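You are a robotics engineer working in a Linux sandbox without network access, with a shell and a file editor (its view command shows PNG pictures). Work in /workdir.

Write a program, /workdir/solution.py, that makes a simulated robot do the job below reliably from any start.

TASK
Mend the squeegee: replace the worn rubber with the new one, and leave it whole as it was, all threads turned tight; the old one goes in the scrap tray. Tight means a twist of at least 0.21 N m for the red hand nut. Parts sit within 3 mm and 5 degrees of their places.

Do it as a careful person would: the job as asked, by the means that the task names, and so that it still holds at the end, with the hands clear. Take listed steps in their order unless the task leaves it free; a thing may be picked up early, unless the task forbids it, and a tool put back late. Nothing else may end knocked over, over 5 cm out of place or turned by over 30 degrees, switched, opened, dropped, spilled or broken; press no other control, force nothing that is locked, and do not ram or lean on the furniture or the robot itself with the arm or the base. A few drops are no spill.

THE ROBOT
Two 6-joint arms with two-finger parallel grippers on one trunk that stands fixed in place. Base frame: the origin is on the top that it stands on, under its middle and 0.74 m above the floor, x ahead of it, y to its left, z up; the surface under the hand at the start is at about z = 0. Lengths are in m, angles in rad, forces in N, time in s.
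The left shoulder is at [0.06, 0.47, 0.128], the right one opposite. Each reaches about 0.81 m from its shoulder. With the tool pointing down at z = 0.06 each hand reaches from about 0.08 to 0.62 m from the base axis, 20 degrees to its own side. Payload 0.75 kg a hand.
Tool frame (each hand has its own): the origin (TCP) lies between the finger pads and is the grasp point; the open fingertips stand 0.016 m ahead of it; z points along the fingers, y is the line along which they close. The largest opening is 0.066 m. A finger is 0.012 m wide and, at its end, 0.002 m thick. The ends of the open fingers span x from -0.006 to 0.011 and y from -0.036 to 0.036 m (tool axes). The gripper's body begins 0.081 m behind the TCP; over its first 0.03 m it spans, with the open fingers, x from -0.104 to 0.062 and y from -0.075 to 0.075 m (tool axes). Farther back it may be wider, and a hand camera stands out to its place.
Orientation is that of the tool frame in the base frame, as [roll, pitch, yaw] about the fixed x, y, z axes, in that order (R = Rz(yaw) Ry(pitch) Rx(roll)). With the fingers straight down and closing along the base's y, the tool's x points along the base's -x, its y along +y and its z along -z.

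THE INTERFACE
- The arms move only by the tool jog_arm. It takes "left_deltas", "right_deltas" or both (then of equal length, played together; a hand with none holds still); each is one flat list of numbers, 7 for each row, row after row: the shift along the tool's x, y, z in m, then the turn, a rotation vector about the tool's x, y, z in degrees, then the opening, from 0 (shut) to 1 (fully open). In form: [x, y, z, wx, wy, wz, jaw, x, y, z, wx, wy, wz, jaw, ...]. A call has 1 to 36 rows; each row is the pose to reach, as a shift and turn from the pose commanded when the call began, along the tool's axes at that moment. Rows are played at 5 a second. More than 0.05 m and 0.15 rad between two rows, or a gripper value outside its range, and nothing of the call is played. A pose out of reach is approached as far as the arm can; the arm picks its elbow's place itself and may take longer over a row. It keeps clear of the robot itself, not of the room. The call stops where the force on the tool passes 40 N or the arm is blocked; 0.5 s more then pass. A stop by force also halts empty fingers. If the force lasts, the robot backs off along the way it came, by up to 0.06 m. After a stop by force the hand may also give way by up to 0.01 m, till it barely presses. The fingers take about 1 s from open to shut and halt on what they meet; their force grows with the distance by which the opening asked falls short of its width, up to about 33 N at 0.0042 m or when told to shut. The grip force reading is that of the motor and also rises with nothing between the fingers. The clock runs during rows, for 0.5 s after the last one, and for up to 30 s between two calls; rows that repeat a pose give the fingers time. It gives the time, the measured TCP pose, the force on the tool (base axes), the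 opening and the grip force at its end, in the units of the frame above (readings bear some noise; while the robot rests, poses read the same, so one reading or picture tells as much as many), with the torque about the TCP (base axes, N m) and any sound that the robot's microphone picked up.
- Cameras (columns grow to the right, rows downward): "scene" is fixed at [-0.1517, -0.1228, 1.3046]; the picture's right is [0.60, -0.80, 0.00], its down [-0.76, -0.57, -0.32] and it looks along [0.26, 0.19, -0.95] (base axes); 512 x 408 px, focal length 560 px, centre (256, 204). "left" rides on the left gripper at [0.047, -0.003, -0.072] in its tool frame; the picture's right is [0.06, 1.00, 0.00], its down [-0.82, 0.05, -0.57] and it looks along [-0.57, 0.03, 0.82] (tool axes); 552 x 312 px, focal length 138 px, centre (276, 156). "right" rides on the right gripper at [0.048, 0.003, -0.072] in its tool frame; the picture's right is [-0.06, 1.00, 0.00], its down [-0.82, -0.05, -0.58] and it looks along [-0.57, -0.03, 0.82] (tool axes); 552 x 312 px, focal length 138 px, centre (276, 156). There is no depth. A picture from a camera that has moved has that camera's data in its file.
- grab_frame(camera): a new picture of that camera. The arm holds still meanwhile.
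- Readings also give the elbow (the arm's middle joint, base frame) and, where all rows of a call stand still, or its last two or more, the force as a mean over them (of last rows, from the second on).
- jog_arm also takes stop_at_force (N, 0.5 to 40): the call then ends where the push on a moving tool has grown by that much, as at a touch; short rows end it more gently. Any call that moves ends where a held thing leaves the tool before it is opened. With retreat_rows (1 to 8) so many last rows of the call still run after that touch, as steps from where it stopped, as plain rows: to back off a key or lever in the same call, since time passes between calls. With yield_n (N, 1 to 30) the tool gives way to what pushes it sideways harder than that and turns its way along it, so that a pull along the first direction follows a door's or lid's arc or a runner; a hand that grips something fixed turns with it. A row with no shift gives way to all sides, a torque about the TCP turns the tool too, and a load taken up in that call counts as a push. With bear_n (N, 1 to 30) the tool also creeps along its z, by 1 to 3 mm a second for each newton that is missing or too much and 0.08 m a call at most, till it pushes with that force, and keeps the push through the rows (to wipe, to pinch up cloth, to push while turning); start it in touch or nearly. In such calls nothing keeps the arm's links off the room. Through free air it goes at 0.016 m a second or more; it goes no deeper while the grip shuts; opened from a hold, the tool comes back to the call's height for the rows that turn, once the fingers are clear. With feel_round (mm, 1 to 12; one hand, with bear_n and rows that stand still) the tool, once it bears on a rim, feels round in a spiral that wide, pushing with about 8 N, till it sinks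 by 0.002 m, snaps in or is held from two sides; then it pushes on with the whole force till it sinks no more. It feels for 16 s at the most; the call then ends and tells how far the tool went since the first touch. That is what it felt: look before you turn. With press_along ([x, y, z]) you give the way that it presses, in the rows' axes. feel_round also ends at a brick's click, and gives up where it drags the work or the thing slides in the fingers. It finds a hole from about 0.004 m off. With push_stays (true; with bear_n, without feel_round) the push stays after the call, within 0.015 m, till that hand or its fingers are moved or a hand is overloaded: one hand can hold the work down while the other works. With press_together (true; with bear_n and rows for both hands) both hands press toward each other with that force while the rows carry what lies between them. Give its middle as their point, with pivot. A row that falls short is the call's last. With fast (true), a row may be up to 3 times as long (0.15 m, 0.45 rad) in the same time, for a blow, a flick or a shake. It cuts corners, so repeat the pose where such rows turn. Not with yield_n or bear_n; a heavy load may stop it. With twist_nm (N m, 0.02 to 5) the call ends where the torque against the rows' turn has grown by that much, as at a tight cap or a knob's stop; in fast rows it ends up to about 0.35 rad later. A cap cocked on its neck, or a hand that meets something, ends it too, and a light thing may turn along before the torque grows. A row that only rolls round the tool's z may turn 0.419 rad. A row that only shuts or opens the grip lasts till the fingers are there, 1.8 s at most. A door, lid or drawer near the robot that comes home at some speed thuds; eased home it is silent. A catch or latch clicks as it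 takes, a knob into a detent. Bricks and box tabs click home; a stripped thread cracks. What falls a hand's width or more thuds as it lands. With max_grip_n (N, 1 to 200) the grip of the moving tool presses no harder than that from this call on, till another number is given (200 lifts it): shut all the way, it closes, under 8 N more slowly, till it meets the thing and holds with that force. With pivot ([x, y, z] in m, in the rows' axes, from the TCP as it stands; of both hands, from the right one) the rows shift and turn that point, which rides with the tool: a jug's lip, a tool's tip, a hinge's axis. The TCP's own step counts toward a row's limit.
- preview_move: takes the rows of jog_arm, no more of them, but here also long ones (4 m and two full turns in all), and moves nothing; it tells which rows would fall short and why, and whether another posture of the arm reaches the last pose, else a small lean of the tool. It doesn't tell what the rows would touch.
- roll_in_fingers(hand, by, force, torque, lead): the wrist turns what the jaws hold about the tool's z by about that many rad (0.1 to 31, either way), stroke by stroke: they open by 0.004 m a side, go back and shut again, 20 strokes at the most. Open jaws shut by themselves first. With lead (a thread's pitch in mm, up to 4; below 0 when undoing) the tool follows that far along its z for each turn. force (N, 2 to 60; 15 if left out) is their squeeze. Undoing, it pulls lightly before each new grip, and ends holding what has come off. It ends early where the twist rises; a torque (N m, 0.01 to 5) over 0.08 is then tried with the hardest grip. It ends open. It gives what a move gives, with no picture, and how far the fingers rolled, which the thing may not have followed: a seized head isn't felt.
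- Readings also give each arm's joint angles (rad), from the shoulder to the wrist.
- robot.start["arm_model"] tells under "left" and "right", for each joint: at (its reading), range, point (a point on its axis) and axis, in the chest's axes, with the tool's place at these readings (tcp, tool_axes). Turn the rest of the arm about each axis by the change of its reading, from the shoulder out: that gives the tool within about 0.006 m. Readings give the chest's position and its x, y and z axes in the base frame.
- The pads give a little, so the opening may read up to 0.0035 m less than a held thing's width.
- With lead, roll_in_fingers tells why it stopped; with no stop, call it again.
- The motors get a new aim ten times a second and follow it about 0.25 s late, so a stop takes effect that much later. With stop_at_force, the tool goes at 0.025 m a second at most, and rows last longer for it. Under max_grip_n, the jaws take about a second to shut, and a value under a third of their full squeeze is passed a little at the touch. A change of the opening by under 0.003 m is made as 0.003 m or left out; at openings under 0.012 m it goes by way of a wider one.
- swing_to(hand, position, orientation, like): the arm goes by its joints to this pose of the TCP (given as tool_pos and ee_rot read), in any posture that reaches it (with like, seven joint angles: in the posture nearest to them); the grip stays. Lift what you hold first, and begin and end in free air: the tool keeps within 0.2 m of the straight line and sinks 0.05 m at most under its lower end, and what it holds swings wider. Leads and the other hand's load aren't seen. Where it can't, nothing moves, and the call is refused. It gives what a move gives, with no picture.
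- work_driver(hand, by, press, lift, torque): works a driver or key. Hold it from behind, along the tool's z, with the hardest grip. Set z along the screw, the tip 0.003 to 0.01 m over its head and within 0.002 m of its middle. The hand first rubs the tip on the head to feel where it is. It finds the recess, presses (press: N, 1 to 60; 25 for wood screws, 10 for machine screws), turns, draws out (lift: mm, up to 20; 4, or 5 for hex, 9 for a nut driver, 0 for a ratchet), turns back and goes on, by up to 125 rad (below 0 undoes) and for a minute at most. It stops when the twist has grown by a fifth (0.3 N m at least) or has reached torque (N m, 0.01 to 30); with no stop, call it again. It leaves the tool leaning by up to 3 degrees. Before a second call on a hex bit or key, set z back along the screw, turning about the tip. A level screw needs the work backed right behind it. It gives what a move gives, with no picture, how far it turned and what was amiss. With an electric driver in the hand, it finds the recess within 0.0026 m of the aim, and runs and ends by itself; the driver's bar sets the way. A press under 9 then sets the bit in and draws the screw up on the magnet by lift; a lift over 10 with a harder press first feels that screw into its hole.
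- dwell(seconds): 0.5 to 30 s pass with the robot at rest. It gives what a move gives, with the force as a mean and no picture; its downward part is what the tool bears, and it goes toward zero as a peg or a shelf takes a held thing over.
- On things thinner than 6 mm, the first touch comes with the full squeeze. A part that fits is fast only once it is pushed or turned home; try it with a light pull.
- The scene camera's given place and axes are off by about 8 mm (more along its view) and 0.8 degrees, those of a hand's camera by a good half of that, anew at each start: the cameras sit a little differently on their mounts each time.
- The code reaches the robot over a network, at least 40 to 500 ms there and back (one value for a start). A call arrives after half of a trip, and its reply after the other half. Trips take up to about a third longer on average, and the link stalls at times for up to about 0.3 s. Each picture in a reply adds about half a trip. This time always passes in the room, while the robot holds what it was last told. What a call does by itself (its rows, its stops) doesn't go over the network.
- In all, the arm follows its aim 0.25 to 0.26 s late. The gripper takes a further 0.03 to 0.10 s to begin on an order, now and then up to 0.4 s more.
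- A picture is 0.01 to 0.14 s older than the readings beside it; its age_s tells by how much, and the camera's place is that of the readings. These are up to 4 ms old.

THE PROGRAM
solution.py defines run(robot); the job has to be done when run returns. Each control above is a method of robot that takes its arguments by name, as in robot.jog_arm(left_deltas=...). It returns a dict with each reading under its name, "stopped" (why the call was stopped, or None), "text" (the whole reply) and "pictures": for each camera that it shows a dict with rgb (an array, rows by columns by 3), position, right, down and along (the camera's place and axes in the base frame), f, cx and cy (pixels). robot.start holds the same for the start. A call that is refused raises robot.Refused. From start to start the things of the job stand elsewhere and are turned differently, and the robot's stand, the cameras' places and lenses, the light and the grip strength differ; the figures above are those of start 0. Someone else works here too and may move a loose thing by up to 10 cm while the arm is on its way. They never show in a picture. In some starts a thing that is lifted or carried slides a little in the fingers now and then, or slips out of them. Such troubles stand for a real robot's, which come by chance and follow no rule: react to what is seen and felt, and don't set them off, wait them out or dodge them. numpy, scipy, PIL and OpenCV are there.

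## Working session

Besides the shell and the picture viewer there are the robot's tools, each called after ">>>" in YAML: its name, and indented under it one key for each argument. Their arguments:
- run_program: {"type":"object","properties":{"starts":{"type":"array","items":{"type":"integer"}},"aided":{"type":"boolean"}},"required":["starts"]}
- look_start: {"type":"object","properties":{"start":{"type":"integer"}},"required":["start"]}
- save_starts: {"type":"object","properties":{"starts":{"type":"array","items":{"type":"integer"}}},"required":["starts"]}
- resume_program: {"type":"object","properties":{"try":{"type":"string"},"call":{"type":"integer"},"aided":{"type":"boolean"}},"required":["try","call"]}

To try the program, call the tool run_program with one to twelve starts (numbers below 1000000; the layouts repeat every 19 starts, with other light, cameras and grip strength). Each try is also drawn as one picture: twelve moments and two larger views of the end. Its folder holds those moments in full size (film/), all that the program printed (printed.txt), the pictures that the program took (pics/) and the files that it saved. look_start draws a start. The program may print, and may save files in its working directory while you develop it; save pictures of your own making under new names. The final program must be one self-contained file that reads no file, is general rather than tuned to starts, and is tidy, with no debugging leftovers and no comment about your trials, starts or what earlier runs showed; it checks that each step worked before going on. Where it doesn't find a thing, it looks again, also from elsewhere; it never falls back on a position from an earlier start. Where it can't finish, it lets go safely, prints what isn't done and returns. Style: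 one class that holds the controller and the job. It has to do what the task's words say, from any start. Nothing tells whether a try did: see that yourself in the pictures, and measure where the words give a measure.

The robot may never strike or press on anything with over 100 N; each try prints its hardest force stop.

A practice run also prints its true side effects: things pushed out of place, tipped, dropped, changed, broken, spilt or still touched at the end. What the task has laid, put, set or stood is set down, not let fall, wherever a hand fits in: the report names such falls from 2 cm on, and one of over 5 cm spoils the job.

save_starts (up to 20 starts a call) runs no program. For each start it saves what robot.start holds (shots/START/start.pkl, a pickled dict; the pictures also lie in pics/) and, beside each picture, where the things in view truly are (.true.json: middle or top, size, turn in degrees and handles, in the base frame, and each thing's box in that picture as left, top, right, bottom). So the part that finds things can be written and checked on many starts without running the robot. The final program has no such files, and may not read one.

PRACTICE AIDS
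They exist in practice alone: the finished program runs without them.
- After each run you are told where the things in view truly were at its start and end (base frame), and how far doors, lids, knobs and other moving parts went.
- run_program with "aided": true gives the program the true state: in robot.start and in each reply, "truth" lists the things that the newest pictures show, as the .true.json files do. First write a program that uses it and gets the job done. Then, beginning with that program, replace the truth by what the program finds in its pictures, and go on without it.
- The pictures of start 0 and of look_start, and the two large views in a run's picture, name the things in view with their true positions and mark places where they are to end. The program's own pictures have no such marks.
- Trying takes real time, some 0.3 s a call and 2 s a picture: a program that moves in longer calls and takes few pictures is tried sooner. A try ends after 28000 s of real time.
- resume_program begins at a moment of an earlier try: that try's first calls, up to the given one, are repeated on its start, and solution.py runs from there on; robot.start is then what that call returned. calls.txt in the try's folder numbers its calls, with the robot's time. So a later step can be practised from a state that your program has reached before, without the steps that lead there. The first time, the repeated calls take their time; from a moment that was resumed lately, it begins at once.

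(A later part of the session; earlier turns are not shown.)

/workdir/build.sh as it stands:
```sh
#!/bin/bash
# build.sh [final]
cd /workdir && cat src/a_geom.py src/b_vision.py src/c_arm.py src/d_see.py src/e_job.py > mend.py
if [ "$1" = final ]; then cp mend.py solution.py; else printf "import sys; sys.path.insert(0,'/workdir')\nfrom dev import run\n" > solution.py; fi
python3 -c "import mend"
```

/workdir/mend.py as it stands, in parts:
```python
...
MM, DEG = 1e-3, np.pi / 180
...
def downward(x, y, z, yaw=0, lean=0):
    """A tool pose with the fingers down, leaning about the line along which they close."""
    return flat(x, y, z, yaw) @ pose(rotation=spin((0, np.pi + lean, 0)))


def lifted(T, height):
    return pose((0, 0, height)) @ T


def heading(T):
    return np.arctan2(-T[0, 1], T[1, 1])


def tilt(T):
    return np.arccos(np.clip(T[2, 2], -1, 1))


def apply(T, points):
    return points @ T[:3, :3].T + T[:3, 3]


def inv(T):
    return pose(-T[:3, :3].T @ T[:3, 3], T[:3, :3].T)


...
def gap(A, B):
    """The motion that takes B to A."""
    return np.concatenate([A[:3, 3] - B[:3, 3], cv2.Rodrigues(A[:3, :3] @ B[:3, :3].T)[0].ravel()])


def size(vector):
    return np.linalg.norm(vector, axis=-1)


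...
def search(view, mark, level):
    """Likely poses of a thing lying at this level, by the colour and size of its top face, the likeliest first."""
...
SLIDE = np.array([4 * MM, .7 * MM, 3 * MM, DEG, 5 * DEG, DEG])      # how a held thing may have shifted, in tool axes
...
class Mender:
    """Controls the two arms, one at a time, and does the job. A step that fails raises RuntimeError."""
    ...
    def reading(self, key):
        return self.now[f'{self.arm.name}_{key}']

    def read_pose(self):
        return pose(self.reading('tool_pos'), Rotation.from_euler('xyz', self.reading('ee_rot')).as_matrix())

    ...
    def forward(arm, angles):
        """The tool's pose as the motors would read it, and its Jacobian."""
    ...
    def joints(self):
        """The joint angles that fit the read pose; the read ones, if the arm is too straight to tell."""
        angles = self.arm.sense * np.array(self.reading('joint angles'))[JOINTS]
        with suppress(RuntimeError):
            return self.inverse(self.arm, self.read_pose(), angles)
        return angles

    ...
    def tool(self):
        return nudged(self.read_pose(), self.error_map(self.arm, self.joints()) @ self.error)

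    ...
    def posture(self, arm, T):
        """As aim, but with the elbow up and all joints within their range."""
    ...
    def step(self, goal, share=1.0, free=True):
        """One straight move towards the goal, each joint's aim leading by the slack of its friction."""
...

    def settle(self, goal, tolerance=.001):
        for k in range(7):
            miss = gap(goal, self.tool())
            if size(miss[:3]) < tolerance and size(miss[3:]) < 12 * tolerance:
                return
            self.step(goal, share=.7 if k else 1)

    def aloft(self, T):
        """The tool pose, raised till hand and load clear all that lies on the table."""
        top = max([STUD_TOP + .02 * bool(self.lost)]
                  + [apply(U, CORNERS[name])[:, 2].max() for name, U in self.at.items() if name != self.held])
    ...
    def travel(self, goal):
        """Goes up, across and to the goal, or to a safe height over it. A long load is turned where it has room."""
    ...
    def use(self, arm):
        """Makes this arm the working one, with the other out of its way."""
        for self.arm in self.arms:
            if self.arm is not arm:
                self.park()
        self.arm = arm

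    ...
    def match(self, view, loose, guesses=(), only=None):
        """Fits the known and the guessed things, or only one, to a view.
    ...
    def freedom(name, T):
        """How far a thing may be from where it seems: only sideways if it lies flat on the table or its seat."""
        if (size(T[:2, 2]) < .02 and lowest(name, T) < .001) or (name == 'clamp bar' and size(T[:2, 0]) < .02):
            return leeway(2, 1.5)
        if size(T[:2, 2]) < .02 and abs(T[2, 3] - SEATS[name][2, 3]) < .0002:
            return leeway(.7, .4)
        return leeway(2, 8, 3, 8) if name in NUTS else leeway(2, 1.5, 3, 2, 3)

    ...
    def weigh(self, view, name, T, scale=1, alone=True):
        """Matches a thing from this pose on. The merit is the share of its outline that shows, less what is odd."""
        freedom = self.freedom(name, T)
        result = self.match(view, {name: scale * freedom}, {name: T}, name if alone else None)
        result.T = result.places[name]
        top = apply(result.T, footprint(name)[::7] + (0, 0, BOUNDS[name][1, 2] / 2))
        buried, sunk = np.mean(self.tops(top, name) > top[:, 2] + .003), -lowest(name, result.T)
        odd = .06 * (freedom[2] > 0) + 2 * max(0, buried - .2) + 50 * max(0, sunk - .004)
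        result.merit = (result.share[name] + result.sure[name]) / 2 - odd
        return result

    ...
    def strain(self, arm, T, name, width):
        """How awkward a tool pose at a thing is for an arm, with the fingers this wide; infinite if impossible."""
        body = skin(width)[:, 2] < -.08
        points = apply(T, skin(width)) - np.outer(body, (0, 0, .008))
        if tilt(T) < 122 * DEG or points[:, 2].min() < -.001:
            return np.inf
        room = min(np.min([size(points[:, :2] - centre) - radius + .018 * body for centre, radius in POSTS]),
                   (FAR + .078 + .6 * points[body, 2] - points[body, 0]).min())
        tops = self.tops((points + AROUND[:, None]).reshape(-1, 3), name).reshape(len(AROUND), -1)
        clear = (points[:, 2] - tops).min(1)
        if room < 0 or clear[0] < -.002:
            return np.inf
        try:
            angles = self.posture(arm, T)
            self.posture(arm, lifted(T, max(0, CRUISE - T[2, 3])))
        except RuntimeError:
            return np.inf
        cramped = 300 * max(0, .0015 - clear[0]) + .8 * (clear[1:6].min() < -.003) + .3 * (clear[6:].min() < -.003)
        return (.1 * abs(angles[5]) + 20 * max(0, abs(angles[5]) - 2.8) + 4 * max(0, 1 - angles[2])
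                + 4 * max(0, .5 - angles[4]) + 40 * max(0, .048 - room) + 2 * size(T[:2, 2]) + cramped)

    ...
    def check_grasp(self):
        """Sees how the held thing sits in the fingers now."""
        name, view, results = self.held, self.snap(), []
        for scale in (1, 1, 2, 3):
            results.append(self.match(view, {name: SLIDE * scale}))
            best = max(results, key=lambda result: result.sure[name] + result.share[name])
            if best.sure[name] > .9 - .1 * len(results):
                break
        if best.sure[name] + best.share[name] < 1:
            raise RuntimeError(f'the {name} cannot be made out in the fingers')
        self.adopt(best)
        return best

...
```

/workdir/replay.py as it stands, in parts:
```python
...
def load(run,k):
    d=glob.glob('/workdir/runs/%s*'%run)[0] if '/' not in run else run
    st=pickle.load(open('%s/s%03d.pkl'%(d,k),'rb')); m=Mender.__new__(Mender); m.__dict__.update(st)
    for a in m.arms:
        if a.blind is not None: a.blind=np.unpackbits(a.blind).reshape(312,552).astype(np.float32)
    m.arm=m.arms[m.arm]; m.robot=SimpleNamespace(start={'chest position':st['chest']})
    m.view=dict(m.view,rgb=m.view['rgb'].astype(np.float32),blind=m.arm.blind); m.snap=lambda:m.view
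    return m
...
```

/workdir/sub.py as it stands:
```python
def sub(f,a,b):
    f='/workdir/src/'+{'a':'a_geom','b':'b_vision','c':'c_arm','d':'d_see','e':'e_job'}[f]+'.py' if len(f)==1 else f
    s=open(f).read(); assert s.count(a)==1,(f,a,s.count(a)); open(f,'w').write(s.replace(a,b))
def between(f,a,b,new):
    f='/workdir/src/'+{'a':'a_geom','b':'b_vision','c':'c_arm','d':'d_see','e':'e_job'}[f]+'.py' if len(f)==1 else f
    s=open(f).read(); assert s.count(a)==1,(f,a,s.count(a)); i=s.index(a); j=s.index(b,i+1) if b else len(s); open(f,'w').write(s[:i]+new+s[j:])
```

```bash
cd /workdir && python3 - <<'END'
import sys; sys.path.insert(0,'/workdir')
from sub import *
sub('e', """        for scale in (1, 1, 2, 3):
            results.append(self.match(view, {name: SLIDE * scale}))
            best = max(results, key=lambda result: result.sure[name] + result.share[name])
            if best.sure[name] > .9 - .1 * len(results):
""", """        for scale, enough in ((.2, 1), (1, .8), (1, .7), (2, .6), (3, 0)):
            results.append(self.match(view, {name: SLIDE * scale}))
            best = max(results, key=lambda result: result.sure[name] + result.share[name])
            if best.sure[name] > enough:
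""")
END
./build.sh
grep "^#\(69[0-9]\|70[0-9]\|710\) " runs/050_start526/trace.txt | cut -c1-200; grep -A3 "#709 STOP" runs/050_start526/dev.txt | head -3;  sed -n '/#679 t=/,/#711 t=/p' runs/050_start526/dev.txt | cut -c1-170
cat > solution.py <<'END'
import sys; sys.path.insert(0,'/workdir')
from mend import *
import pickle
def run(robot):
    m=Mender(robot); rng=np.random.default_rng(1); out=[]
    for m.arm in m.arms:
        m.use(m.arm); m.travel(downward(.22,.05*m.arm.side,.2)); here=m.read_pose(); n=0
        while n<220:
            x,y=rng.uniform(-.02,.22),rng.uniform(-.25,.25)
            T=downward(x,y,.025,rng.uniform(-np.pi,np.pi),rng.choice([0,0,24,-24,35,-35,44,-52])*DEG)
            if not m.strain(m.arm,T,'left nut',.043)<np.inf: continue
            w=apply(T,np.array([0,0,-.2]))[:2]
            d=min(size(np.linspace(T[:2,3],w,9)[4:]).min(),size(np.linspace(w,m.arm.foot,30)).min())
            if d>.14: continue
            q0,q1=m.joints(),m.posture(m.arm,lifted(T,.07))
            Ts=[m.forward(m.arm,q)[0] for q in np.linspace(q0,q1,5)[1:]]+[T]
            rows=[gap(inv(here)@U,np.eye(4)) for U in Ts]
            try: r=robot.preview_move(**{m.arm.name+'_deltas':[float(v) for g in rows for v in (*g[:3],*np.degrees(g[3:]),.65)]})
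            except robot.Refused as e: print('refused',e); n+=1; continue
            n+=1; out.append((m.arm.name,T,m.arm.foot,r['text']))
    pickle.dump(out,open('prev.pkl','wb'))
END
```

```text
#690 t=1090.2 l jaws<pick<fetch rows 3 [0. 0. 0.] [0. 0. 0.] jaw 1.00 -> [237.1 173.   95.4] [-174.4  -38.7   -8.4] F[0.4, -0.6, 2.1] M[-0.17, 0.09, 0.06] w65.8 q[1.401, 0.003, 0.0, 2.199, -0.831, 1.0
#692 t=1092.7 l jaws<pick<fetch rows 3 [0. 0. 0.] [0. 0. 0.] jaw 0.66 -> [236.5 173.3  94.7] [-174.   -38.5   -8.8] F[1.6, -2.1, 2.6] M[0.02, 0.06, 0.05] w43.7 q[1.401, 0.005, 0.0, 2.201, -0.829, 1.00
#693 t=1094.2 l step<settle<pick rows 4 [-36.6   5.9  41.5] [-1.  -0.8  0.7] jaw 0.66 -> [234.8 170.9  41. ] [-174.4  -37.9   -9.7] F[-0.1, -0.7, 3.9] M[0.14, 0.0, 0.07] w43.7 q[1.401, 0.131, 0.0, 2.2
#695 t=1096.4 l step<sink<pick rows 2 [-3.7  0.2  3.4] [-0.3 -0.  -0.2] jaw 0.66 -> [233.6 171.7  35.7] [-174.8  -37.7   -9.7] F[0.3, -1.5, 4.5] M[0.1, 0.01, 0.06] w43.7 q[1.401, 0.138, 0.0, 2.276, -0
#696 t=1097.5 l step<sink<pick rows 2 [-3.3  0.6  4.5] [-0.   0.  -0.1] jaw 0.66 -> [233.5 171.5  29.8] [-174.9  -37.7   -9.7] F[0.0, -1.1, 4.0] M[0.14, 0.03, 0.04] w43.7 q[1.401, 0.154, 0.0, 2.279, -
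#697 t=1098.6 l step<sink<pick rows 2 [-3.6  0.6  4.5] [-0.1 -0.  -0.1] jaw 0.66 -> [233.8 171.5  24.5] [-174.8  -37.7   -9.6] F[-0.1, -2.1, 4.8] M[0.15, -0.02, 0.06] w43.7 q[1.401, 0.171, 0.0, 2.283,
#698 t=1099.7 l step<sink<pick rows 2 [-3.2  0.8  4. ] [-0.1  0.  -0.1] jaw 0.66 -> [233.4 171.   19.9] [-175.8  -37.9   -9.2] F[-0.5, -1.7, 5.6] M[0.17, -0.01, 0.13] w43.7 q[1.401, 0.18, 0.0, 2.293, 
#699 t=1100.7 l step<sink<pick rows 2 [2.7 1.2 1.8] [ 0.5 -0.1 -0. ] jaw 0.66 -> [233.3 170.7  19.7] [-174.9  -38.1   -9.7] F[-4.7, 6.9, 7.9] M[0.07, 0.12, 0.14] w43.7 q[1.405, 0.187, 0.0, 2.286, -1.0
#700 t=1101.8 l step<sink<pick rows 2 [-0.5  0.7  1.1] [-0.2 -0.4 -0.1] jaw 0.66 -> [233.2 170.7  19.3] [-174.5  -37.9  -10.3] F[-5.2, 9.6, 12.1] M[0.22, -0.02, 0.16] w44.2 q[1.405, 0.188, 0.0, 2.285,
#702 t=1103.8 l step<settle<pick rows 2 [-0.2  0.2  1.3] [-0.1 -0.2 -1.1] jaw 0.66 -> [233.6 170.6  19.5] [-175.2  -37.9   -9. ] F[-7.6, 9.4, 14.3] M[0.42, 0.06, 0.03] w44.7 q[1.403, 0.188, 0.0, 2.283
#703 t=1104.9 l step<settle<pick rows 2 [-3.2 -5.   2.6] [ 0.4 -0.2  1.4] jaw 0.66 -> [233.5 170.6  19.5] [-175.   -37.9   -9.7] F[-9.5, 1.9, 19.5] M[0.64, -0.01, 0.64] w44.7 q[1.403, 0.187, 0.0, 2.28
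#704 t=1106.0 l step<settle<pick rows 2 [-0.4  0.3  0.9] [-0.  -0.1 -0.5] jaw 0.66 -> [233.5 170.6  19.6] [-175.3  -38.    -9.3] F[-9.0, 5.4, 24.2] M[0.65, 0.19, 0.33] w44.7 q[1.405, 0.187, 0.0, 2.286
#705 t=1107.1 l step<settle<pick rows 2 [ 2.6  5.1 -0.7] [-0.5  0.  -0.1] jaw 0.66 -> [233.4 170.4  19.4] [-174.9  -37.7   -9.7] F[-11.3, 13.0, 24.0] M[0.77, 0.05, 0.41] w45.0 q[1.401, 0.187, 0.0, 2.2
#706 t=1108.2 l step<settle<pick rows 2 [-3.3 -5.   2.6] [ 0.5 -0.1  0.1] jaw 0.66 -> [233.6 170.5  19.7] [-175.6  -37.9   -9. ] F[-12.2, 5.3, 28.8] M[0.81, 0.11, 0.68] w45.0 q[1.403, 0.185, 0.0, 2.28
#707 t=1109.3 l step<settle<pick rows 2 [ 2.7  5.3 -0.7] [-0.5  0.1  0.1] jaw 0.66 -> [233.5 170.2  19.5] [-175.3  -37.8   -9.3] F[-14.7, 14.3, 27.4] M[0.82, 0.02, 0.5] w45.5 q[1.403, 0.187, 0.0, 2.28
#708 t=1110.4 l step<settle<pick rows 2 [-0.4  0.   0.9] [ 0.  -0.1  0. ] jaw 0.66 -> [233.4 169.8  19.5] [-175.3  -37.8   -9.3] F[-14.8, 14.9, 30.5] M[0.93, 0.07, 0.57] w45.5 q[1.403, 0.187, 0.0, 2.2
#709 t=1111.3 l jaws<close_on<pick rows 3 [0. 0. 0.] [0. 0. 0.] jaw 0.00 -> [234.4 171.6  20. ] [-175.9  -37.8   -7.9] F[1.1, -1.5, 0.7] M[-0.16, 0.13, 0.07] w42.9 q[1.398, 0.183, 0.0, 2.286, -0.988, 
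#710 t=1112.8 l jaws<let_go<persist rows 3 [0. 0. 0.] [0. 0. 0.] jaw 0.83 -> [235.4 172.5  20.8] [-175.5  -38.1   -8.2] F[0.5, 0.8, 1.4] M[-0.16, 0.16, 0.04] w55.1 q[1.398, 0.183, 0.0, 2.286, -0.993, 
  #709 STOP stopped in row 1 (left hand): the force on the tool passed its limit at 48 N (the readings are from after the 
  #709 t=1111 FAIL ['put_on', 'put_on', 'fetch', 'pick', 'close_on', 'jaws', 'send'] 
TROUBLE put on left nut: stopped in row 1 (left hand): the force on the tool passed its limit at 48 N (the readings are from after the stop); the commanded pose is now the measured one
#679 t=1063 STEP put_on left nut
  #683 v138 l identify left nut merit 0.90 (0.90/0.89) fits 7 3s [238.8 174.9   8. ] yaw -0 tilt 180
  #685 v139 l identify left nut merit 0.86 (0.88/0.84) fits 3 1s [238.9 174.8   8. ] yaw -0 tilt 180
  AT left nut [238.9 174.8   8. ] yaw -0 tilt 180
  #687 v140 l identify left nut merit 0.89 (0.90/0.89) fits 3 2s [238.8 174.9   8. ] yaw -0 tilt 180
  AT left nut [238.8 174.9   8. ] yaw -0 tilt 180
  plan left nut to [284.9  54.5  48.2] tilt 0 None 0.1s
  plan left nut to [160. 160.   0.] tilt 0 None 0.1s
  plan left nut to [160.  60.   0.] tilt 0 None 0.1s
  plan left nut to [156.2 160.    2.6] tilt 20 None 0.5s
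  plan left nut to [156.2  60.    2.6] tilt 20 None 0.3s
  plan left nut to [149.  160.   14.7] tilt 90 left tip [-0.6 -0.  11.8] yaw 180 lean 35 4.6s
  #691 v141.1 l still_there [ 0.3 -0.9  0.5] [-0.1 -0.2  0.1] crade 0.95/0.94 hande 0.97/0.94 trayy 0.97/0.93 wornr 0.73/0.46 new r 0.91/0.76 clamr 0.94/0.86 leftt 0.82/0
  #694 v142.1 l still_there [-0.  -0.7 -0.2] [ 0.   0.  -0.1] crade 0.96/0.93 hande 0.94/0.86 trayy 0.86/0.82 wornr 0.82/0.68 new r 0.91/0.67 clamr 0.93/0.86 leftt 0.78/0
  #700 sink left 0.4 [-0.7 -0.7  0.4] [ 0.3 -0.1 -0.6] [-5.2, 9.6, 12.1]
  #701 v143.1 l pick [ 0.  -0.1  0.8] [ 0.1 -0.  -0.1] crade 0.95/0.93 hande 0.78/0.71 trayy 0.61/0.55 wornr 0.92/0.89 new r 0.84/0.62 clamr 0.94/0.93 leftt 0.69/0.62
  #709 STOP stopped in row 1 (left hand): the force on the tool passed its limit at 48 N (the readings are from after the 
  #709 t=1111 FAIL ['put_on', 'put_on', 'fetch', 'pick', 'close_on', 'jaws', 'send'] 
TROUBLE put on left nut: stopped in row 1 (left hand): the force on the tool passed its limit at 48 N (the readings are from after the stop); the commanded pose is now th
#711 t=1115 STEP put_on left nut
```

>>> run_program:
  starts: [521]
  aided: true

```text
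start 521: the program crashed; ended at 42 s after 181 calls; force stops 0; side effects: none; picture: runs/051_start521/film.png
truly, at the start (base frame, m): new rubber middle [0.331, -0.478, 0.005], turned 129.0 degrees; clamp bar middle [0.28, -0.1, 0.035], turned -90.0 degrees; red hand nut middle [0.28, -0.045, 0.049], turned -90.0 degrees; red hand nut middle [0.28, -0.155, 0.049], turned -90.0 degrees; worn rubber middle [0.268, -0.1, 0.025], turned -90.0 degrees; scrap tray top [0.376, 0.221, 0.004], turned -96.0 degrees; leaflet middle [0.601, -0.238, 0.133], turned -109.0 degrees; squeegee handle middle [0.31, -0.1, 0.032], turned -90.0 degrees; scrap tray middle [0.376, 0.221, 0.015], turned -96.0 degrees
truly, at the end (base frame, m): new rubber middle [0.331, -0.478, 0.005], turned 129.0 degrees; clamp bar middle [0.28, -0.1, 0.035], turned -90.0 degrees; red hand nut middle [0.28, -0.045, 0.049], turned -90.0 degrees; red hand nut middle [0.28, -0.155, 0.049], turned -90.0 degrees; worn rubber middle [0.268, -0.1, 0.025], turned -90.0 degrees; scrap tray top [0.376, 0.221, 0.004], turned -96.0 degrees; squeegee handle middle [0.31, -0.1, 0.032], turned -90.0 degrees; scrap tray middle [0.376, 0.221, 0.015], turned -96.0 degrees; leaflet middle [0.601, -0.238, 0.133], turned -109.0 degrees
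Traceback (most recent call last):
  File "solution.py", line 15, in run
    q0,q1=m.joints(),m.posture(m.arm,lifted(T,.07))
                     ~~~~~~~~~^^^^^^^^^^^^^^^^^^^^^
  File "/workdir/mend.py", line 559, in posture
    angles = self.aim(arm, T, angles)
  File "/workdir/mend.py", line 550, in aim
    angles = self.inverse(arm, nudged(T, -self.error_map(arm, angles) @ self.error), angles)
  File "/workdir/mend.py", line 522, in inverse
    raise RuntimeError('a pose is out of reach')
RuntimeError: a pose is out of reach
```

```bash
cd /workdir && python3 - <<'END'
import re,glob,numpy as np,collections
D=collections.defaultdict(list)
for f in glob.glob('runs/0[45][0246]_*/trace.txt'):
    for l in open(f):
        m=re.search(r'step<settle<(\w+).* F\[([^\]]*)\]',l)
        if m: D[m[1]].append((*eval(m[2]),f,l.split()[0]))
for k,v in D.items():
    z=np.array([x[2] for x in v]); print(k,len(z),np.percentile(z,[1,50,99,99.8]).round(1),[(x[3][5:17],x[4],x[2]) for x in v if x[2]>9.5][:14])
END
sed -i 's/            q0,q1=m.joints(),m.posture(m.arm,lifted(T,.07))/            if not m.reaches(lifted(T,.07)): continue\n&/' solution.py
```

```text
clasp 3033 [-5.7 -0.8  4.   4.4] []
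put 2368 [-7.4 -0.7  4.3  4.8] []
pick 1839 [-6.4  0.2  6.9 24.1] [('046_start506', '#373', 10.7), ('046_start506', '#374', 9.6), ('050_start526', '#669', 11.9), ('050_start526', '#670', 13.1), ('050_start526', '#671', 15.1), ('050_start526', '#672', 15.6), ('050_start526', '#673', 17.9), ('050_start526', '#702', 14.3), ('050_start526', '#703', 19.5), ('050_start526', '#704', 24.2), ('050_start526', '#705', 24.0), ('050_start526', '#706', 28.8), ('050_start526', '#707', 27.4), ('050_start526', '#708', 30.5)]
shove 35 [-6.3  3.2  4.9  4.9] []
```

>>> run_program:
  starts: [521]
  aided: true

```text
start 521: the program ran to its end; ended at 102 s after 445 calls; force stops 0; side effects: none; picture: runs/052_start521/film.png
truly, at the start (base frame, m): new rubber middle [0.331, -0.478, 0.005], turned 129.0 degrees; clamp bar middle [0.28, -0.1, 0.035], turned -90.0 degrees; red hand nut middle [0.28, -0.045, 0.049], turned -90.0 degrees; red hand nut middle [0.28, -0.155, 0.049], turned -90.0 degrees; worn rubber middle [0.268, -0.1, 0.025], turned -90.0 degrees; scrap tray top [0.376, 0.221, 0.004], turned -96.0 degrees; leaflet middle [0.601, -0.238, 0.133], turned -109.0 degrees; squeegee handle middle [0.31, -0.1, 0.032], turned -90.0 degrees; scrap tray middle [0.376, 0.221, 0.015], turned -96.0 degrees
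truly, at the end (base frame, m): new rubber middle [0.331, -0.478, 0.005], turned 129.0 degrees; clamp bar middle [0.28, -0.1, 0.035], turned -90.0 degrees; red hand nut middle [0.28, -0.045, 0.049], turned -90.0 degrees; red hand nut middle [0.28, -0.155, 0.049], turned -90.0 degrees; worn rubber middle [0.268, -0.1, 0.025], turned -90.0 degrees; scrap tray top [0.376, 0.221, 0.004], turned -96.0 degrees; squeegee handle middle [0.31, -0.1, 0.032], turned -90.0 degrees; scrap tray middle [0.376, 0.221, 0.015], turned -96.0 degrees; leaflet middle [0.601, -0.238, 0.133], turned -109.0 degrees
```

```bash
cd /workdir && python3 - <<'END'
import pickle,re,collections
from mend import *
out=pickle.load(open('runs/052_start521/prev.pkl','rb'))
c=collections.Counter(re.sub(r'[-\d.]+','#',o[3])[:260] for o in out)
for k,v in c.most_common(6): print(v,repr(k))
END
```

```text
255 'every row is in reach'
22 "left hand would fall short: row # (row #: the arm would meet the robot's body; short by # m and # rad; no clear posture reaches the last pose from here; it does with the tool turned by [#, #, #] rad about the base axes)"
21 'left hand would fall short: row #, # (row #: joint # at its end (# is at the shoulder); short by # m and # rad; another posture of the arm reaches the last pose)'
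20 'right hand would fall short: row #, # (row #: joint # at its end (# is at the shoulder); short by # m and # rad; another posture of the arm reaches the last pose)'
13 "left hand would fall short: row #, # (row #: the arm would meet the robot's body; short by # m and # rad; no clear posture reaches the last pose from here; it does with the tool turned by [#, #, #] rad about the base axes)"
12 "right hand would fall short: row #, # (row #: the arm would meet the robot's body; short by # m and # rad; no clear posture reaches the last pose from here; it does with the tool turned by [#, #, #] rad about the base axes)"
```

```bash
cd /workdir && python3 - <<'END'
import pickle,re,collections
from mend import *
out=pickle.load(open('runs/052_start521/prev.pkl','rb'))
R=[]
for n,T,foot,text in out:
    if 'joint' in text and 'body' not in text: continue
    bad='body' in text
    w=apply(T,np.array([0,0,-.2]))[:2]
    d1=size(np.linspace(T[:2,3],w,9)[4:]).min(); d2=size(np.linspace(w,foot,30)).min()
    cam=size(apply(T,np.array([.07,0,-.09]))[:2])
    R.append((min(d1,d2),bad,d1,d2,cam,T[0,3],T[1,3]*(1 if n=='left' else -1),w[0],np.degrees(np.arcsin(T[2,0]))))
R=np.array(R)
for lo in np.arange(0,.14,.01):
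    s=R[(R[:,0]>=lo)&(R[:,0]<lo+.01)]; print('%.2f'%lo,len(s),int(s[:,1].sum()))
np.set_printoptions(suppress=True,precision=3,linewidth=150)
print(R[(R[:,1]>0)&(R[:,0]>.08)])
print(R[(R[:,1]==0)&(R[:,0]<.06)])
print([t[:140] for *_,t in out if 'joint' in t][:6])
END
```

```text
0.00 8 5
0.01 7 5
0.02 8 7
0.03 13 3
0.04 13 4
0.05 21 4
0.06 20 3
0.07 23 3
0.08 34 8
0.09 28 4
0.10 37 8
0.11 45 8
0.12 53 13
0.13 49 4
0.14 0 0
[[  0.136   1.      0.136   0.187   0.087   0.025   0.087   0.128  35.   ]
 [  0.109   1.      0.109   0.124   0.135   0.085   0.066   0.026 -24.   ]
 [  0.111   1.      0.111   0.153   0.092   0.038  -0.084   0.16   44.   ]
 [  0.102   1.      0.102   0.102   0.214  -0.009   0.225  -0.045  44.   ]
 [  0.136   1.      0.136   0.201   0.163   0.087  -0.036   0.178 -52.   ]
 [  0.115   1.      0.115   0.168   0.136   0.1    -0.023   0.102 -52.   ]
 [  0.108   1.      0.108   0.128   0.096   0.03   -0.091   0.136  35.   ]
 [  0.122   1.      0.122   0.171   0.141   0.069   0.089  -0.074 -52.   ]
 [  0.085   1.      0.085   0.085   0.179   0.096   0.163  -0.017  44.   ]
 [  0.103   1.      0.103   0.103   0.211   0.066   0.172   0.039  24.   ]
 [  0.099   1.      0.111   0.099   0.06    0.072  -0.029   0.107  24.   ]
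 [  0.106   1.      0.106   0.148   0.098   0.062   0.079  -0.066  44.   ]
 [  0.124   1.      0.124   0.158   0.101   0.077   0.064   0.17   44.   ]
 [  0.125   1.      0.125   0.142   0.153  -0.006   0.119  -0.087 -24.   ]
 [  0.114   1.      0.114   0.142   0.157   0.043   0.085  -0.017 -24.   ]
 [  0.103   1.      0.103   0.149   0.09    0.079  -0.047   0.123  44.   ]
 [  0.132   1.      0.132   0.187   0.077   0.003   0.081   0.073  35.   ]
 [  0.113   1.      0.113   0.144   0.117   0.038   0.115  -0.101  44.   ]
 [  0.084   1.      0.084   0.084   0.193   0.064   0.194  -0.018  44.   ]
 [  0.08    1.      0.08    0.08    0.162   0.014   0.172   0.067  44.   ]
 [  0.114   1.      0.114   0.114   0.108   0.019   0.112   0.019  -0.   ]
 [  0.087   1.      0.087   0.087   0.205   0.079   0.202   0.001  44.   ]
 [  0.113   1.      0.113   0.151   0.146   0.098   0.01    0.085 -35.   ]
 [  0.087   1.      0.087   0.087   0.195   0.027   0.166   0.011  24.   ]
 [  0.082   1.      0.082   0.082   0.202   0.149   0.153   0.034  44.   ]
 [  0.128   1.      0.128   0.13    0.161   0.044   0.152  -0.064  35.   ]
 [  0.107   1.      0.107   0.107   0.096   0.012   0.106   0.012  -0.   ]
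 [  0.099   1.      0.099   0.099   0.15    0.007   0.099   0.007  -0.   ]
 [  0.092   1.      0.092   0.092   0.2     0.118   0.126   0.06   24.   ]
 [  0.128   1.      0.128   0.182   0.07    0.074  -0.012   0.181  35.   ]
 [  0.127   1.      0.127   0.159   0.078   0.058  -0.056   0.173  35.   ]
 [  0.081   1.      0.081   0.081   0.128   0.003   0.109   0.062  24.   ]
 [  0.107   1.      0.107   0.107   0.149   0.026   0.104   0.026  -0.   ]
 [  0.112   1.      0.112   0.159   0.096   0.076  -0.06    0.148  44.   ]
 [  0.121   1.      0.121   0.177   0.091   0.029   0.083  -0.091  44.   ]
 [  0.14    1.      0.14    0.207   0.087   0.006   0.076  -0.061  44.   ]
 [  0.082   1.      0.082   0.082   0.192   0.007   0.187  -0.027  35.   ]
 [  0.123   1.      0.123   0.169   0.087   0.043   0.078   0.157  35.   ]
 [  0.126   1.      0.126   0.189   0.153   0.092  -0.001   0.107 -52.   ]
 [  0.116   1.      0.116   0.167   0.094   0.036   0.086  -0.092  44.   ]
 [  0.127   1.      0.127   0.183   0.067   0.072  -0.004   0.18   35.   ]
 [  0.126   1.      0.126   0.126   0.194   0.056   0.196  -0.055  44.   ]
 [  0.095   1.      0.095   0.095   0.152   0.059   0.074   0.059  -0.   ]
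 [  0.126   1.      0.126   0.158   0.089   0.075   0.036   0.175  44.   ]
 [  0.125   1.      0.125   0.173   0.169   0.076  -0.039   0.173 -35.   ]]
[[  0.048   0.      0.052   0.048   0.093   0.142  -0.148   0.047 -52.   ]
 [  0.053   0.      0.059   0.053   0.07    0.113   0.118   0.052 -52.   ]
 [  0.06    0.      0.099   0.06    0.113   0.196  -0.001   0.06  -52.   ]
 [  0.045   0.      0.092   0.045   0.182   0.157  -0.082   0.042  35.   ]
 [  0.051   0.      0.051   0.051   0.057   0.141   0.087   0.041 -35.   ]
 [  0.033   0.      0.107   0.033   0.153   0.079  -0.142  -0.052  44.   ]
 [  0.046   0.      0.092   0.046   0.143   0.138  -0.017   0.043  35.   ]
 [  0.008   0.      0.108   0.008   0.217  -0.008  -0.189  -0.01   24.   ]
 [  0.035   0.      0.107   0.035   0.098   0.03   -0.102   0.03   -0.   ]
 [  0.013   0.      0.108   0.013   0.057  -0.001  -0.108  -0.001  -0.   ]
 [  0.047   0.      0.102   0.047   0.203   0.181  -0.114   0.044  44.   ]
 [  0.035   0.      0.113   0.035   0.083   0.028  -0.11    0.028  -0.   ]
 [  0.015   0.      0.107   0.015   0.21    0.043  -0.178   0.003  24.   ]
 [  0.008   0.      0.104   0.008   0.194   0.053  -0.161  -0.005  24.   ]
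 [  0.008   0.      0.082   0.008   0.182   0.055  -0.168  -0.018  35.   ]
 [  0.055   0.      0.068   0.055   0.09    0.002  -0.188   0.055 -52.   ]
 [  0.058   0.      0.123   0.058   0.216   0.002  -0.211   0.057  35.   ]
 [  0.039   0.      0.05    0.039   0.079   0.182   0.028   0.037 -52.   ]
 [  0.056   0.      0.056   0.056   0.062   0.169   0.006   0.055 -35.   ]
 [  0.059   0.      0.059   0.059   0.06    0.06   -0.122   0.059 -35.   ]
 [  0.038   0.      0.052   0.038   0.095   0.116  -0.173   0.036 -52.   ]
 [  0.05    0.      0.12    0.05    0.112  -0.003  -0.176   0.046 -24.   ]
 [  0.054   0.      0.1     0.054   0.072   0.052  -0.086   0.052  -0.   ]
 [  0.049   0.      0.052   0.049   0.069   0.114   0.123   0.048 -52.   ]
 [  0.053   0.      0.128   0.053   0.186   0.003  -0.182  -0.079  35.   ]
 [  0.037   0.      0.037   0.037   0.059   0.155  -0.054   0.021 -52.   ]
 [  0.051   0.      0.12    0.051   0.195   0.129  -0.115   0.048  24.   ]
 [  0.048   0.      0.112   0.048   0.143   0.045  -0.103   0.045  -0.   ]
 [  0.06    0.      0.128   0.06    0.158   0.126  -0.069   0.059  24.   ]
 [  0.038   0.      0.124   0.038   0.244   0.068  -0.228   0.033  35.   ]
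 [  0.06    0.      0.108   0.06    0.188  -0.019  -0.198  -0.08   44.   ]
 [  0.054   0.      0.093   0.054   0.166   0.158  -0.031   0.053  35.   ]
 [  0.037   0.      0.105   0.037   0.105   0.148  -0.01    0.03  -52.   ]
 [  0.056   0.      0.056   0.056   0.059   0.106  -0.11    0.055 -35.   ]
 [  0.03    0.      0.11    0.03    0.092   0.019  -0.189   0.023 -24.   ]
 [  0.044   0.      0.044   0.044   0.074   0.168  -0.064   0.038 -52.   ]
 [  0.05    0.      0.076   0.05    0.196   0.125  -0.144   0.049  35.   ]
 [  0.052   0.      0.115   0.052   0.132   0.126  -0.032   0.05   35.   ]
 [  0.051   0.      0.117   0.051   0.161   0.123  -0.246   0.049 -52.   ]
 [  0.038   0.      0.104   0.038   0.109   0.129  -0.162   0.034 -35.   ]
 [  0.02    0.      0.02    0.02    0.025   0.127  -0.039   0.02  -35.   ]
 [  0.049   0.      0.049   0.049   0.03    0.125   0.037   0.047 -24.   ]]
['left hand would fall short: row 3, 4, 5 (row 3: joint 6 at its end (1 is at the shoulder); short by 0.013 m and 1.082 rad; no clear posture ', 'left hand would fall short: row 4, 5 (row 4: joint 6 at its end (1 is at the shoulder); short by 0.009 m and 0.628 rad; no clear posture rea', 'left hand would fall short: row 4, 5 (row 4: joint 6 at its end (1 is at the shoulder); short by 0.005 m and 0.506 rad; no clear posture rea', 'left hand would fall short: row 3, 4, 5 (row 3: joint 6 at its end (1 is at the shoulder); short by 0.012 m and 1.274 rad; another posture o', 'left hand would fall short: row 4, 5 (row 4: joint 6 at its end (1 is at the shoulder); short by 0.005 m and 0.663 rad; another posture of t', 'left hand would fall short: row 3, 4, 5 (row 3: joint 6 at its end (1 is at the shoulder); short by 0.014 m and 1.187 rad; another posture o']
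```

```bash
cd /workdir && python3 - <<'END'
import pickle,re,collections
from mend import *
out=pickle.load(open('runs/052_start521/prev.pkl','rb'))
R=[]
for n,T,foot,text in out:
    good='every row' in text
    if not good and 'body' not in text: continue
    s=1 if n=='left' else -1
    w=apply(T,np.array([0,0,-.2]))[:2]
    d1=size(np.linspace(T[:2,3],w,9)[4:]).min(); d2=size(np.linspace(w,foot,30)).min()
    R.append((s,not good,d1,d2,T[0,3],T[1,3],w[0],w[1],np.degrees(np.arcsin(T[2,0])),heading(T)/DEG))
R=np.array(R); np.set_printoptions(suppress=True,precision=3,linewidth=150)
im=np.full((700,1400,3),255,np.uint8)
for r in R:
    o=np.array([350+(r[0]<0)*700,450]); P=lambda x,y:tuple((o+np.array([-y,-x])*1100).astype(int))
    c=(0,0,255) if r[1] else (0,170,0)
    cv2.line(im,P(r[4],r[5]),P(r[6],r[7]),c,1,cv2.LINE_AA); cv2.circle(im,P(r[6],r[7]),3,c,-1); cv2.circle(im,P(0,0),55,(0,0,0),1)
cv2.imwrite('tmp/v.png',im)
END
```

```text
(no output)
```

View /workdir/tmp/v.png

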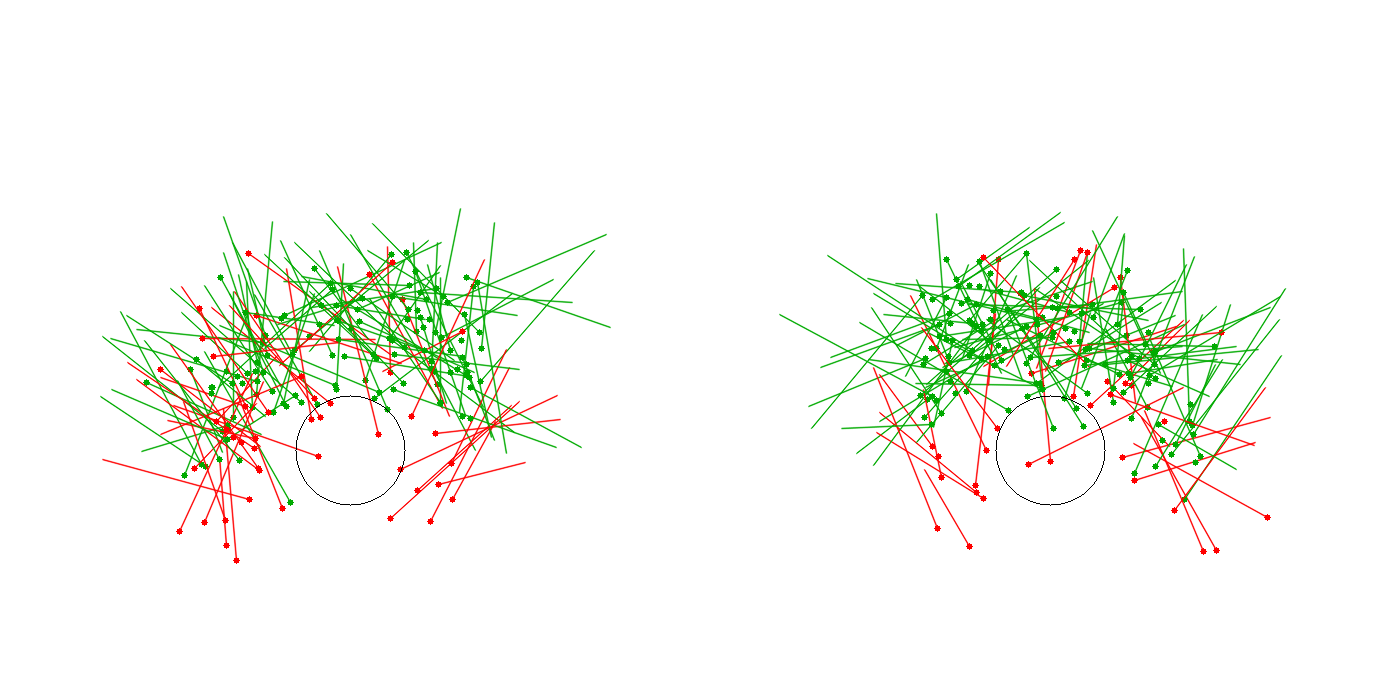

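```bash
cd /workdir && python3 - <<'END'
import sys; sys.path.insert(0,'/workdir')
from sub import *
sub('e', """        if tilt(T) < 122 * DEG or points[:, 2].min() < -.001:
            return np.inf
""", """        wrist = T[:2, 3] - .2 * T[:2, 2]
        if tilt(T) < 122 * DEG or points[:, 2].min() < -.001 or (wrist[0] < .04 and wrist[1] * arm.side < .08):
            return np.inf
""")
sub('c', """    def settle(self, goal, tolerance=.001):
        for k in range(7):
            miss = gap(goal, self.tool())
            if size(miss[:3]) < tolerance and size(miss[3:]) < 12 * tolerance:
                return
            self.step(goal, share=.7 if k else 1)
""", """    def settle(self, goal, tolerance=.001):
        \"\"\"Steps towards the goal till it is there. Where something bears the hand, it eases off instead.\"\"\"
        for k in range(7):
            miss = gap(goal, self.tool())
            if size(miss[:3]) < tolerance and size(miss[3:]) < 12 * tolerance:
                return
            self.step(goal, share=.7 if k else 1)
            if self.reading('ft_force')[2] > 11:
                return self.step(lifted(self.tool(), .001))
""")
sub('d', """        odd = .06 * (freedom[2] > 0) + 2 * max(0, buried - .2) + 50 * max(0, sunk - .004)
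""", """        printed = name in NUTS and result.T[0, 3] > FAR + .03      # the leaflet shows nuts too
        odd = (.06 + .2 * printed) * (freedom[2] > 0) + 2 * max(0, buried - .2) + 50 * max(0, sunk - .004)
""")
END
awk 'length>120' src/*.py; for r in 527 530; do echo == $r; grep -B9 "TROUBLE.*\(met some\|not in the tray\)" runs/050_start$r/dev.txt | grep "AT \|plan.*tip\|sink\|TROUBLE\|SHOVE" | cut -c1-150; done
```

```text
== 527
  AT clamp bar [182.4 -31.3   6. ] yaw -1 tilt 0 | true [185. -36.   6.] yaw 0 tilt 0
  AT tray [331.4 206.3  15. ] yaw 174 tilt 0 | true [329. 204.  15.] yaw -5 tilt 0
  plan worn rubber to [319.5 207.6   4. ] tilt 0 left tip [-12.    0.    3.3] yaw 89 lean 12 4.6s
  #287 sink left 18.3 [ 0.6  0.1 18.3] [-0.3 -0.2  0. ] [-2.1, 2.9, 2.5]
TROUBLE scrap worn rubber: the fingers met something beside the worn rubber
  AT clamp bar [276.8 -95.9  35.3] yaw -1 tilt 0 | true [280. -98.  35.] yaw 0 tilt 0
  AT left nut [ 194.1 -387.     8. ] yaw 0 tilt 0 | true [ 202. -391.    8.] yaw 74 tilt 0
  plan left nut to [278.  -41.4  48.2] tilt 0 right tip [ 0.  -3.8  5.7] yaw 90 lean -0 8.7s
  #497 sink left 32.0 [-1.6 -0.4 32. ] [-0.2  0.7 -0.3] [0.6, -2.1, 2.7]
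TROUBLE put on left nut: the fingers met something beside the left nut
  AT left nut [ 194.1 -386.9    8. ] yaw 0 tilt 0 | true [ 202. -391.    8.] yaw 74 tilt 0
  plan left nut to [278.  -41.3  48.2] tilt 0 right tip [-0.   3.9  5.7] yaw -90 lean -0 6.4s
  #516 sink left 33.0 [-1.4 -1.3 33. ] [-0.3  0.8 -0.4] [1.2, -0.7, 2.9]
TROUBLE put on left nut: the fingers met something beside the left nut
  #529 sink left -0.0 [-0.9 -0.2 -0. ] [-0.3  0.1 -0.3] [1.5, 0.0, 3.8]
  AT left nut [ 208.3 -441.8    8. ] yaw 0 tilt 0 | true [ 218. -445.    8.] yaw 58 tilt 0
  plan left nut to [278.  -41.3  48.2] tilt 0 right tip [-2.7  2.7  5.7] yaw -45 lean -0 5.1s
  #561 sink left 24.0 [-0.1  0.1 24. ] [ 0.2 -0.5 -0.1] [0.9, 0.4, 3.1]
TROUBLE put on left nut: the fingers met something beside the left nut
== 530
  #316 sink left -0.9 [-0.2  0.1 -0.9] [ 0.  -0.  -0.2] [0.1, -1.9, 2.4]
  #320 sink left -0.5 [-0.3  0.4 -0.5] [ 0.2  0.2 -0.2] [1.8, 0.6, 2.5]
  #322 sink left 1.7 [-0.  -0.1  1.7] [-0.  -0.1 -0.1] [-2.1, 0.3, 16.3]
  AT tray [260.8 258.6  15. ] yaw 7 tilt 0 | true [261. 260.  15.] yaw 7 tilt 0
  AT worn rubber [267.5 251.2  26.4] yaw -158 tilt 34 | true [268. 252.  22.] yaw 23 tilt 145
TROUBLE scrap worn rubber: the worn rubber is not in the tray
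  AT worn rubber [267.3 251.2  25.2] yaw -157 tilt 34 | true [268. 252.  22.] yaw 23 tilt 145
  AT worn rubber [267.2 251.2  25.3] yaw -158 tilt 34 | true [268. 252.  22.] yaw 23 tilt 145
  plan worn rubber to [272.3 259.6   4. ] tilt 0 left tip [-12.  25.   2.] yaw -67 lean -1 4.3s
  #349 sink left 6.4 [ 0.9 -0.6  6.4] [-0.2 -0.3 -0. ] [-0.7, 1.6, 14.9]
TROUBLE scrap worn rubber: the fingers met something beside the worn rubber
  AT worn rubber [266.  250.9  25.2] yaw -158 tilt 33 | true [267. 252.  22.] yaw 23 tilt 146
  AT worn rubber [265.9 250.7  25.8] yaw -158 tilt 34 | true [267. 252.  22.] yaw 23 tilt 146
  plan worn rubber to [271.3 259.7   4. ] tilt 0 left tip [-12.   -0.    3.3] yaw -67 lean 9 2.1s
  #370 sink left 7.7 [ 2.3 -0.6  7.7] [-0.2 -0.5 -0. ] [-1.0, -0.4, 15.6]
TROUBLE scrap worn rubber: the fingers met something beside the worn rubber
  AT left nut [117.  288.6  14.5] yaw -180 tilt 89 | true [118. 290.  15.] yaw 181 tilt 90
  plan left nut to [100. 260.   0.] tilt 0 left tip [4.3 0.3 7.9] yaw -180 lean 35 1.4s
  #553 sink left 11.9 [-0.  -2.9 11.9] [-0.4  0.1 -0.6] [2.1, -4.8, 6.2]
TROUBLE put on left nut: the fingers met something beside the left nut
  AT left nut [117.3 289.1  13.9] yaw 180 tilt 87 | true [118. 290.  15.] yaw 181 tilt 90
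  plan left nut to [100. 260.   0.] tilt 0 left tip [3.  0.3 6.7] yaw 0 lean -52 2.8s
  #576 sink left 15.0 [ 0.1 -1.1 15. ] [-0.2 -0.  -0.2] [-1.6, -6.3, 4.7]
TROUBLE put on left nut: the fingers met something beside the left nut
```

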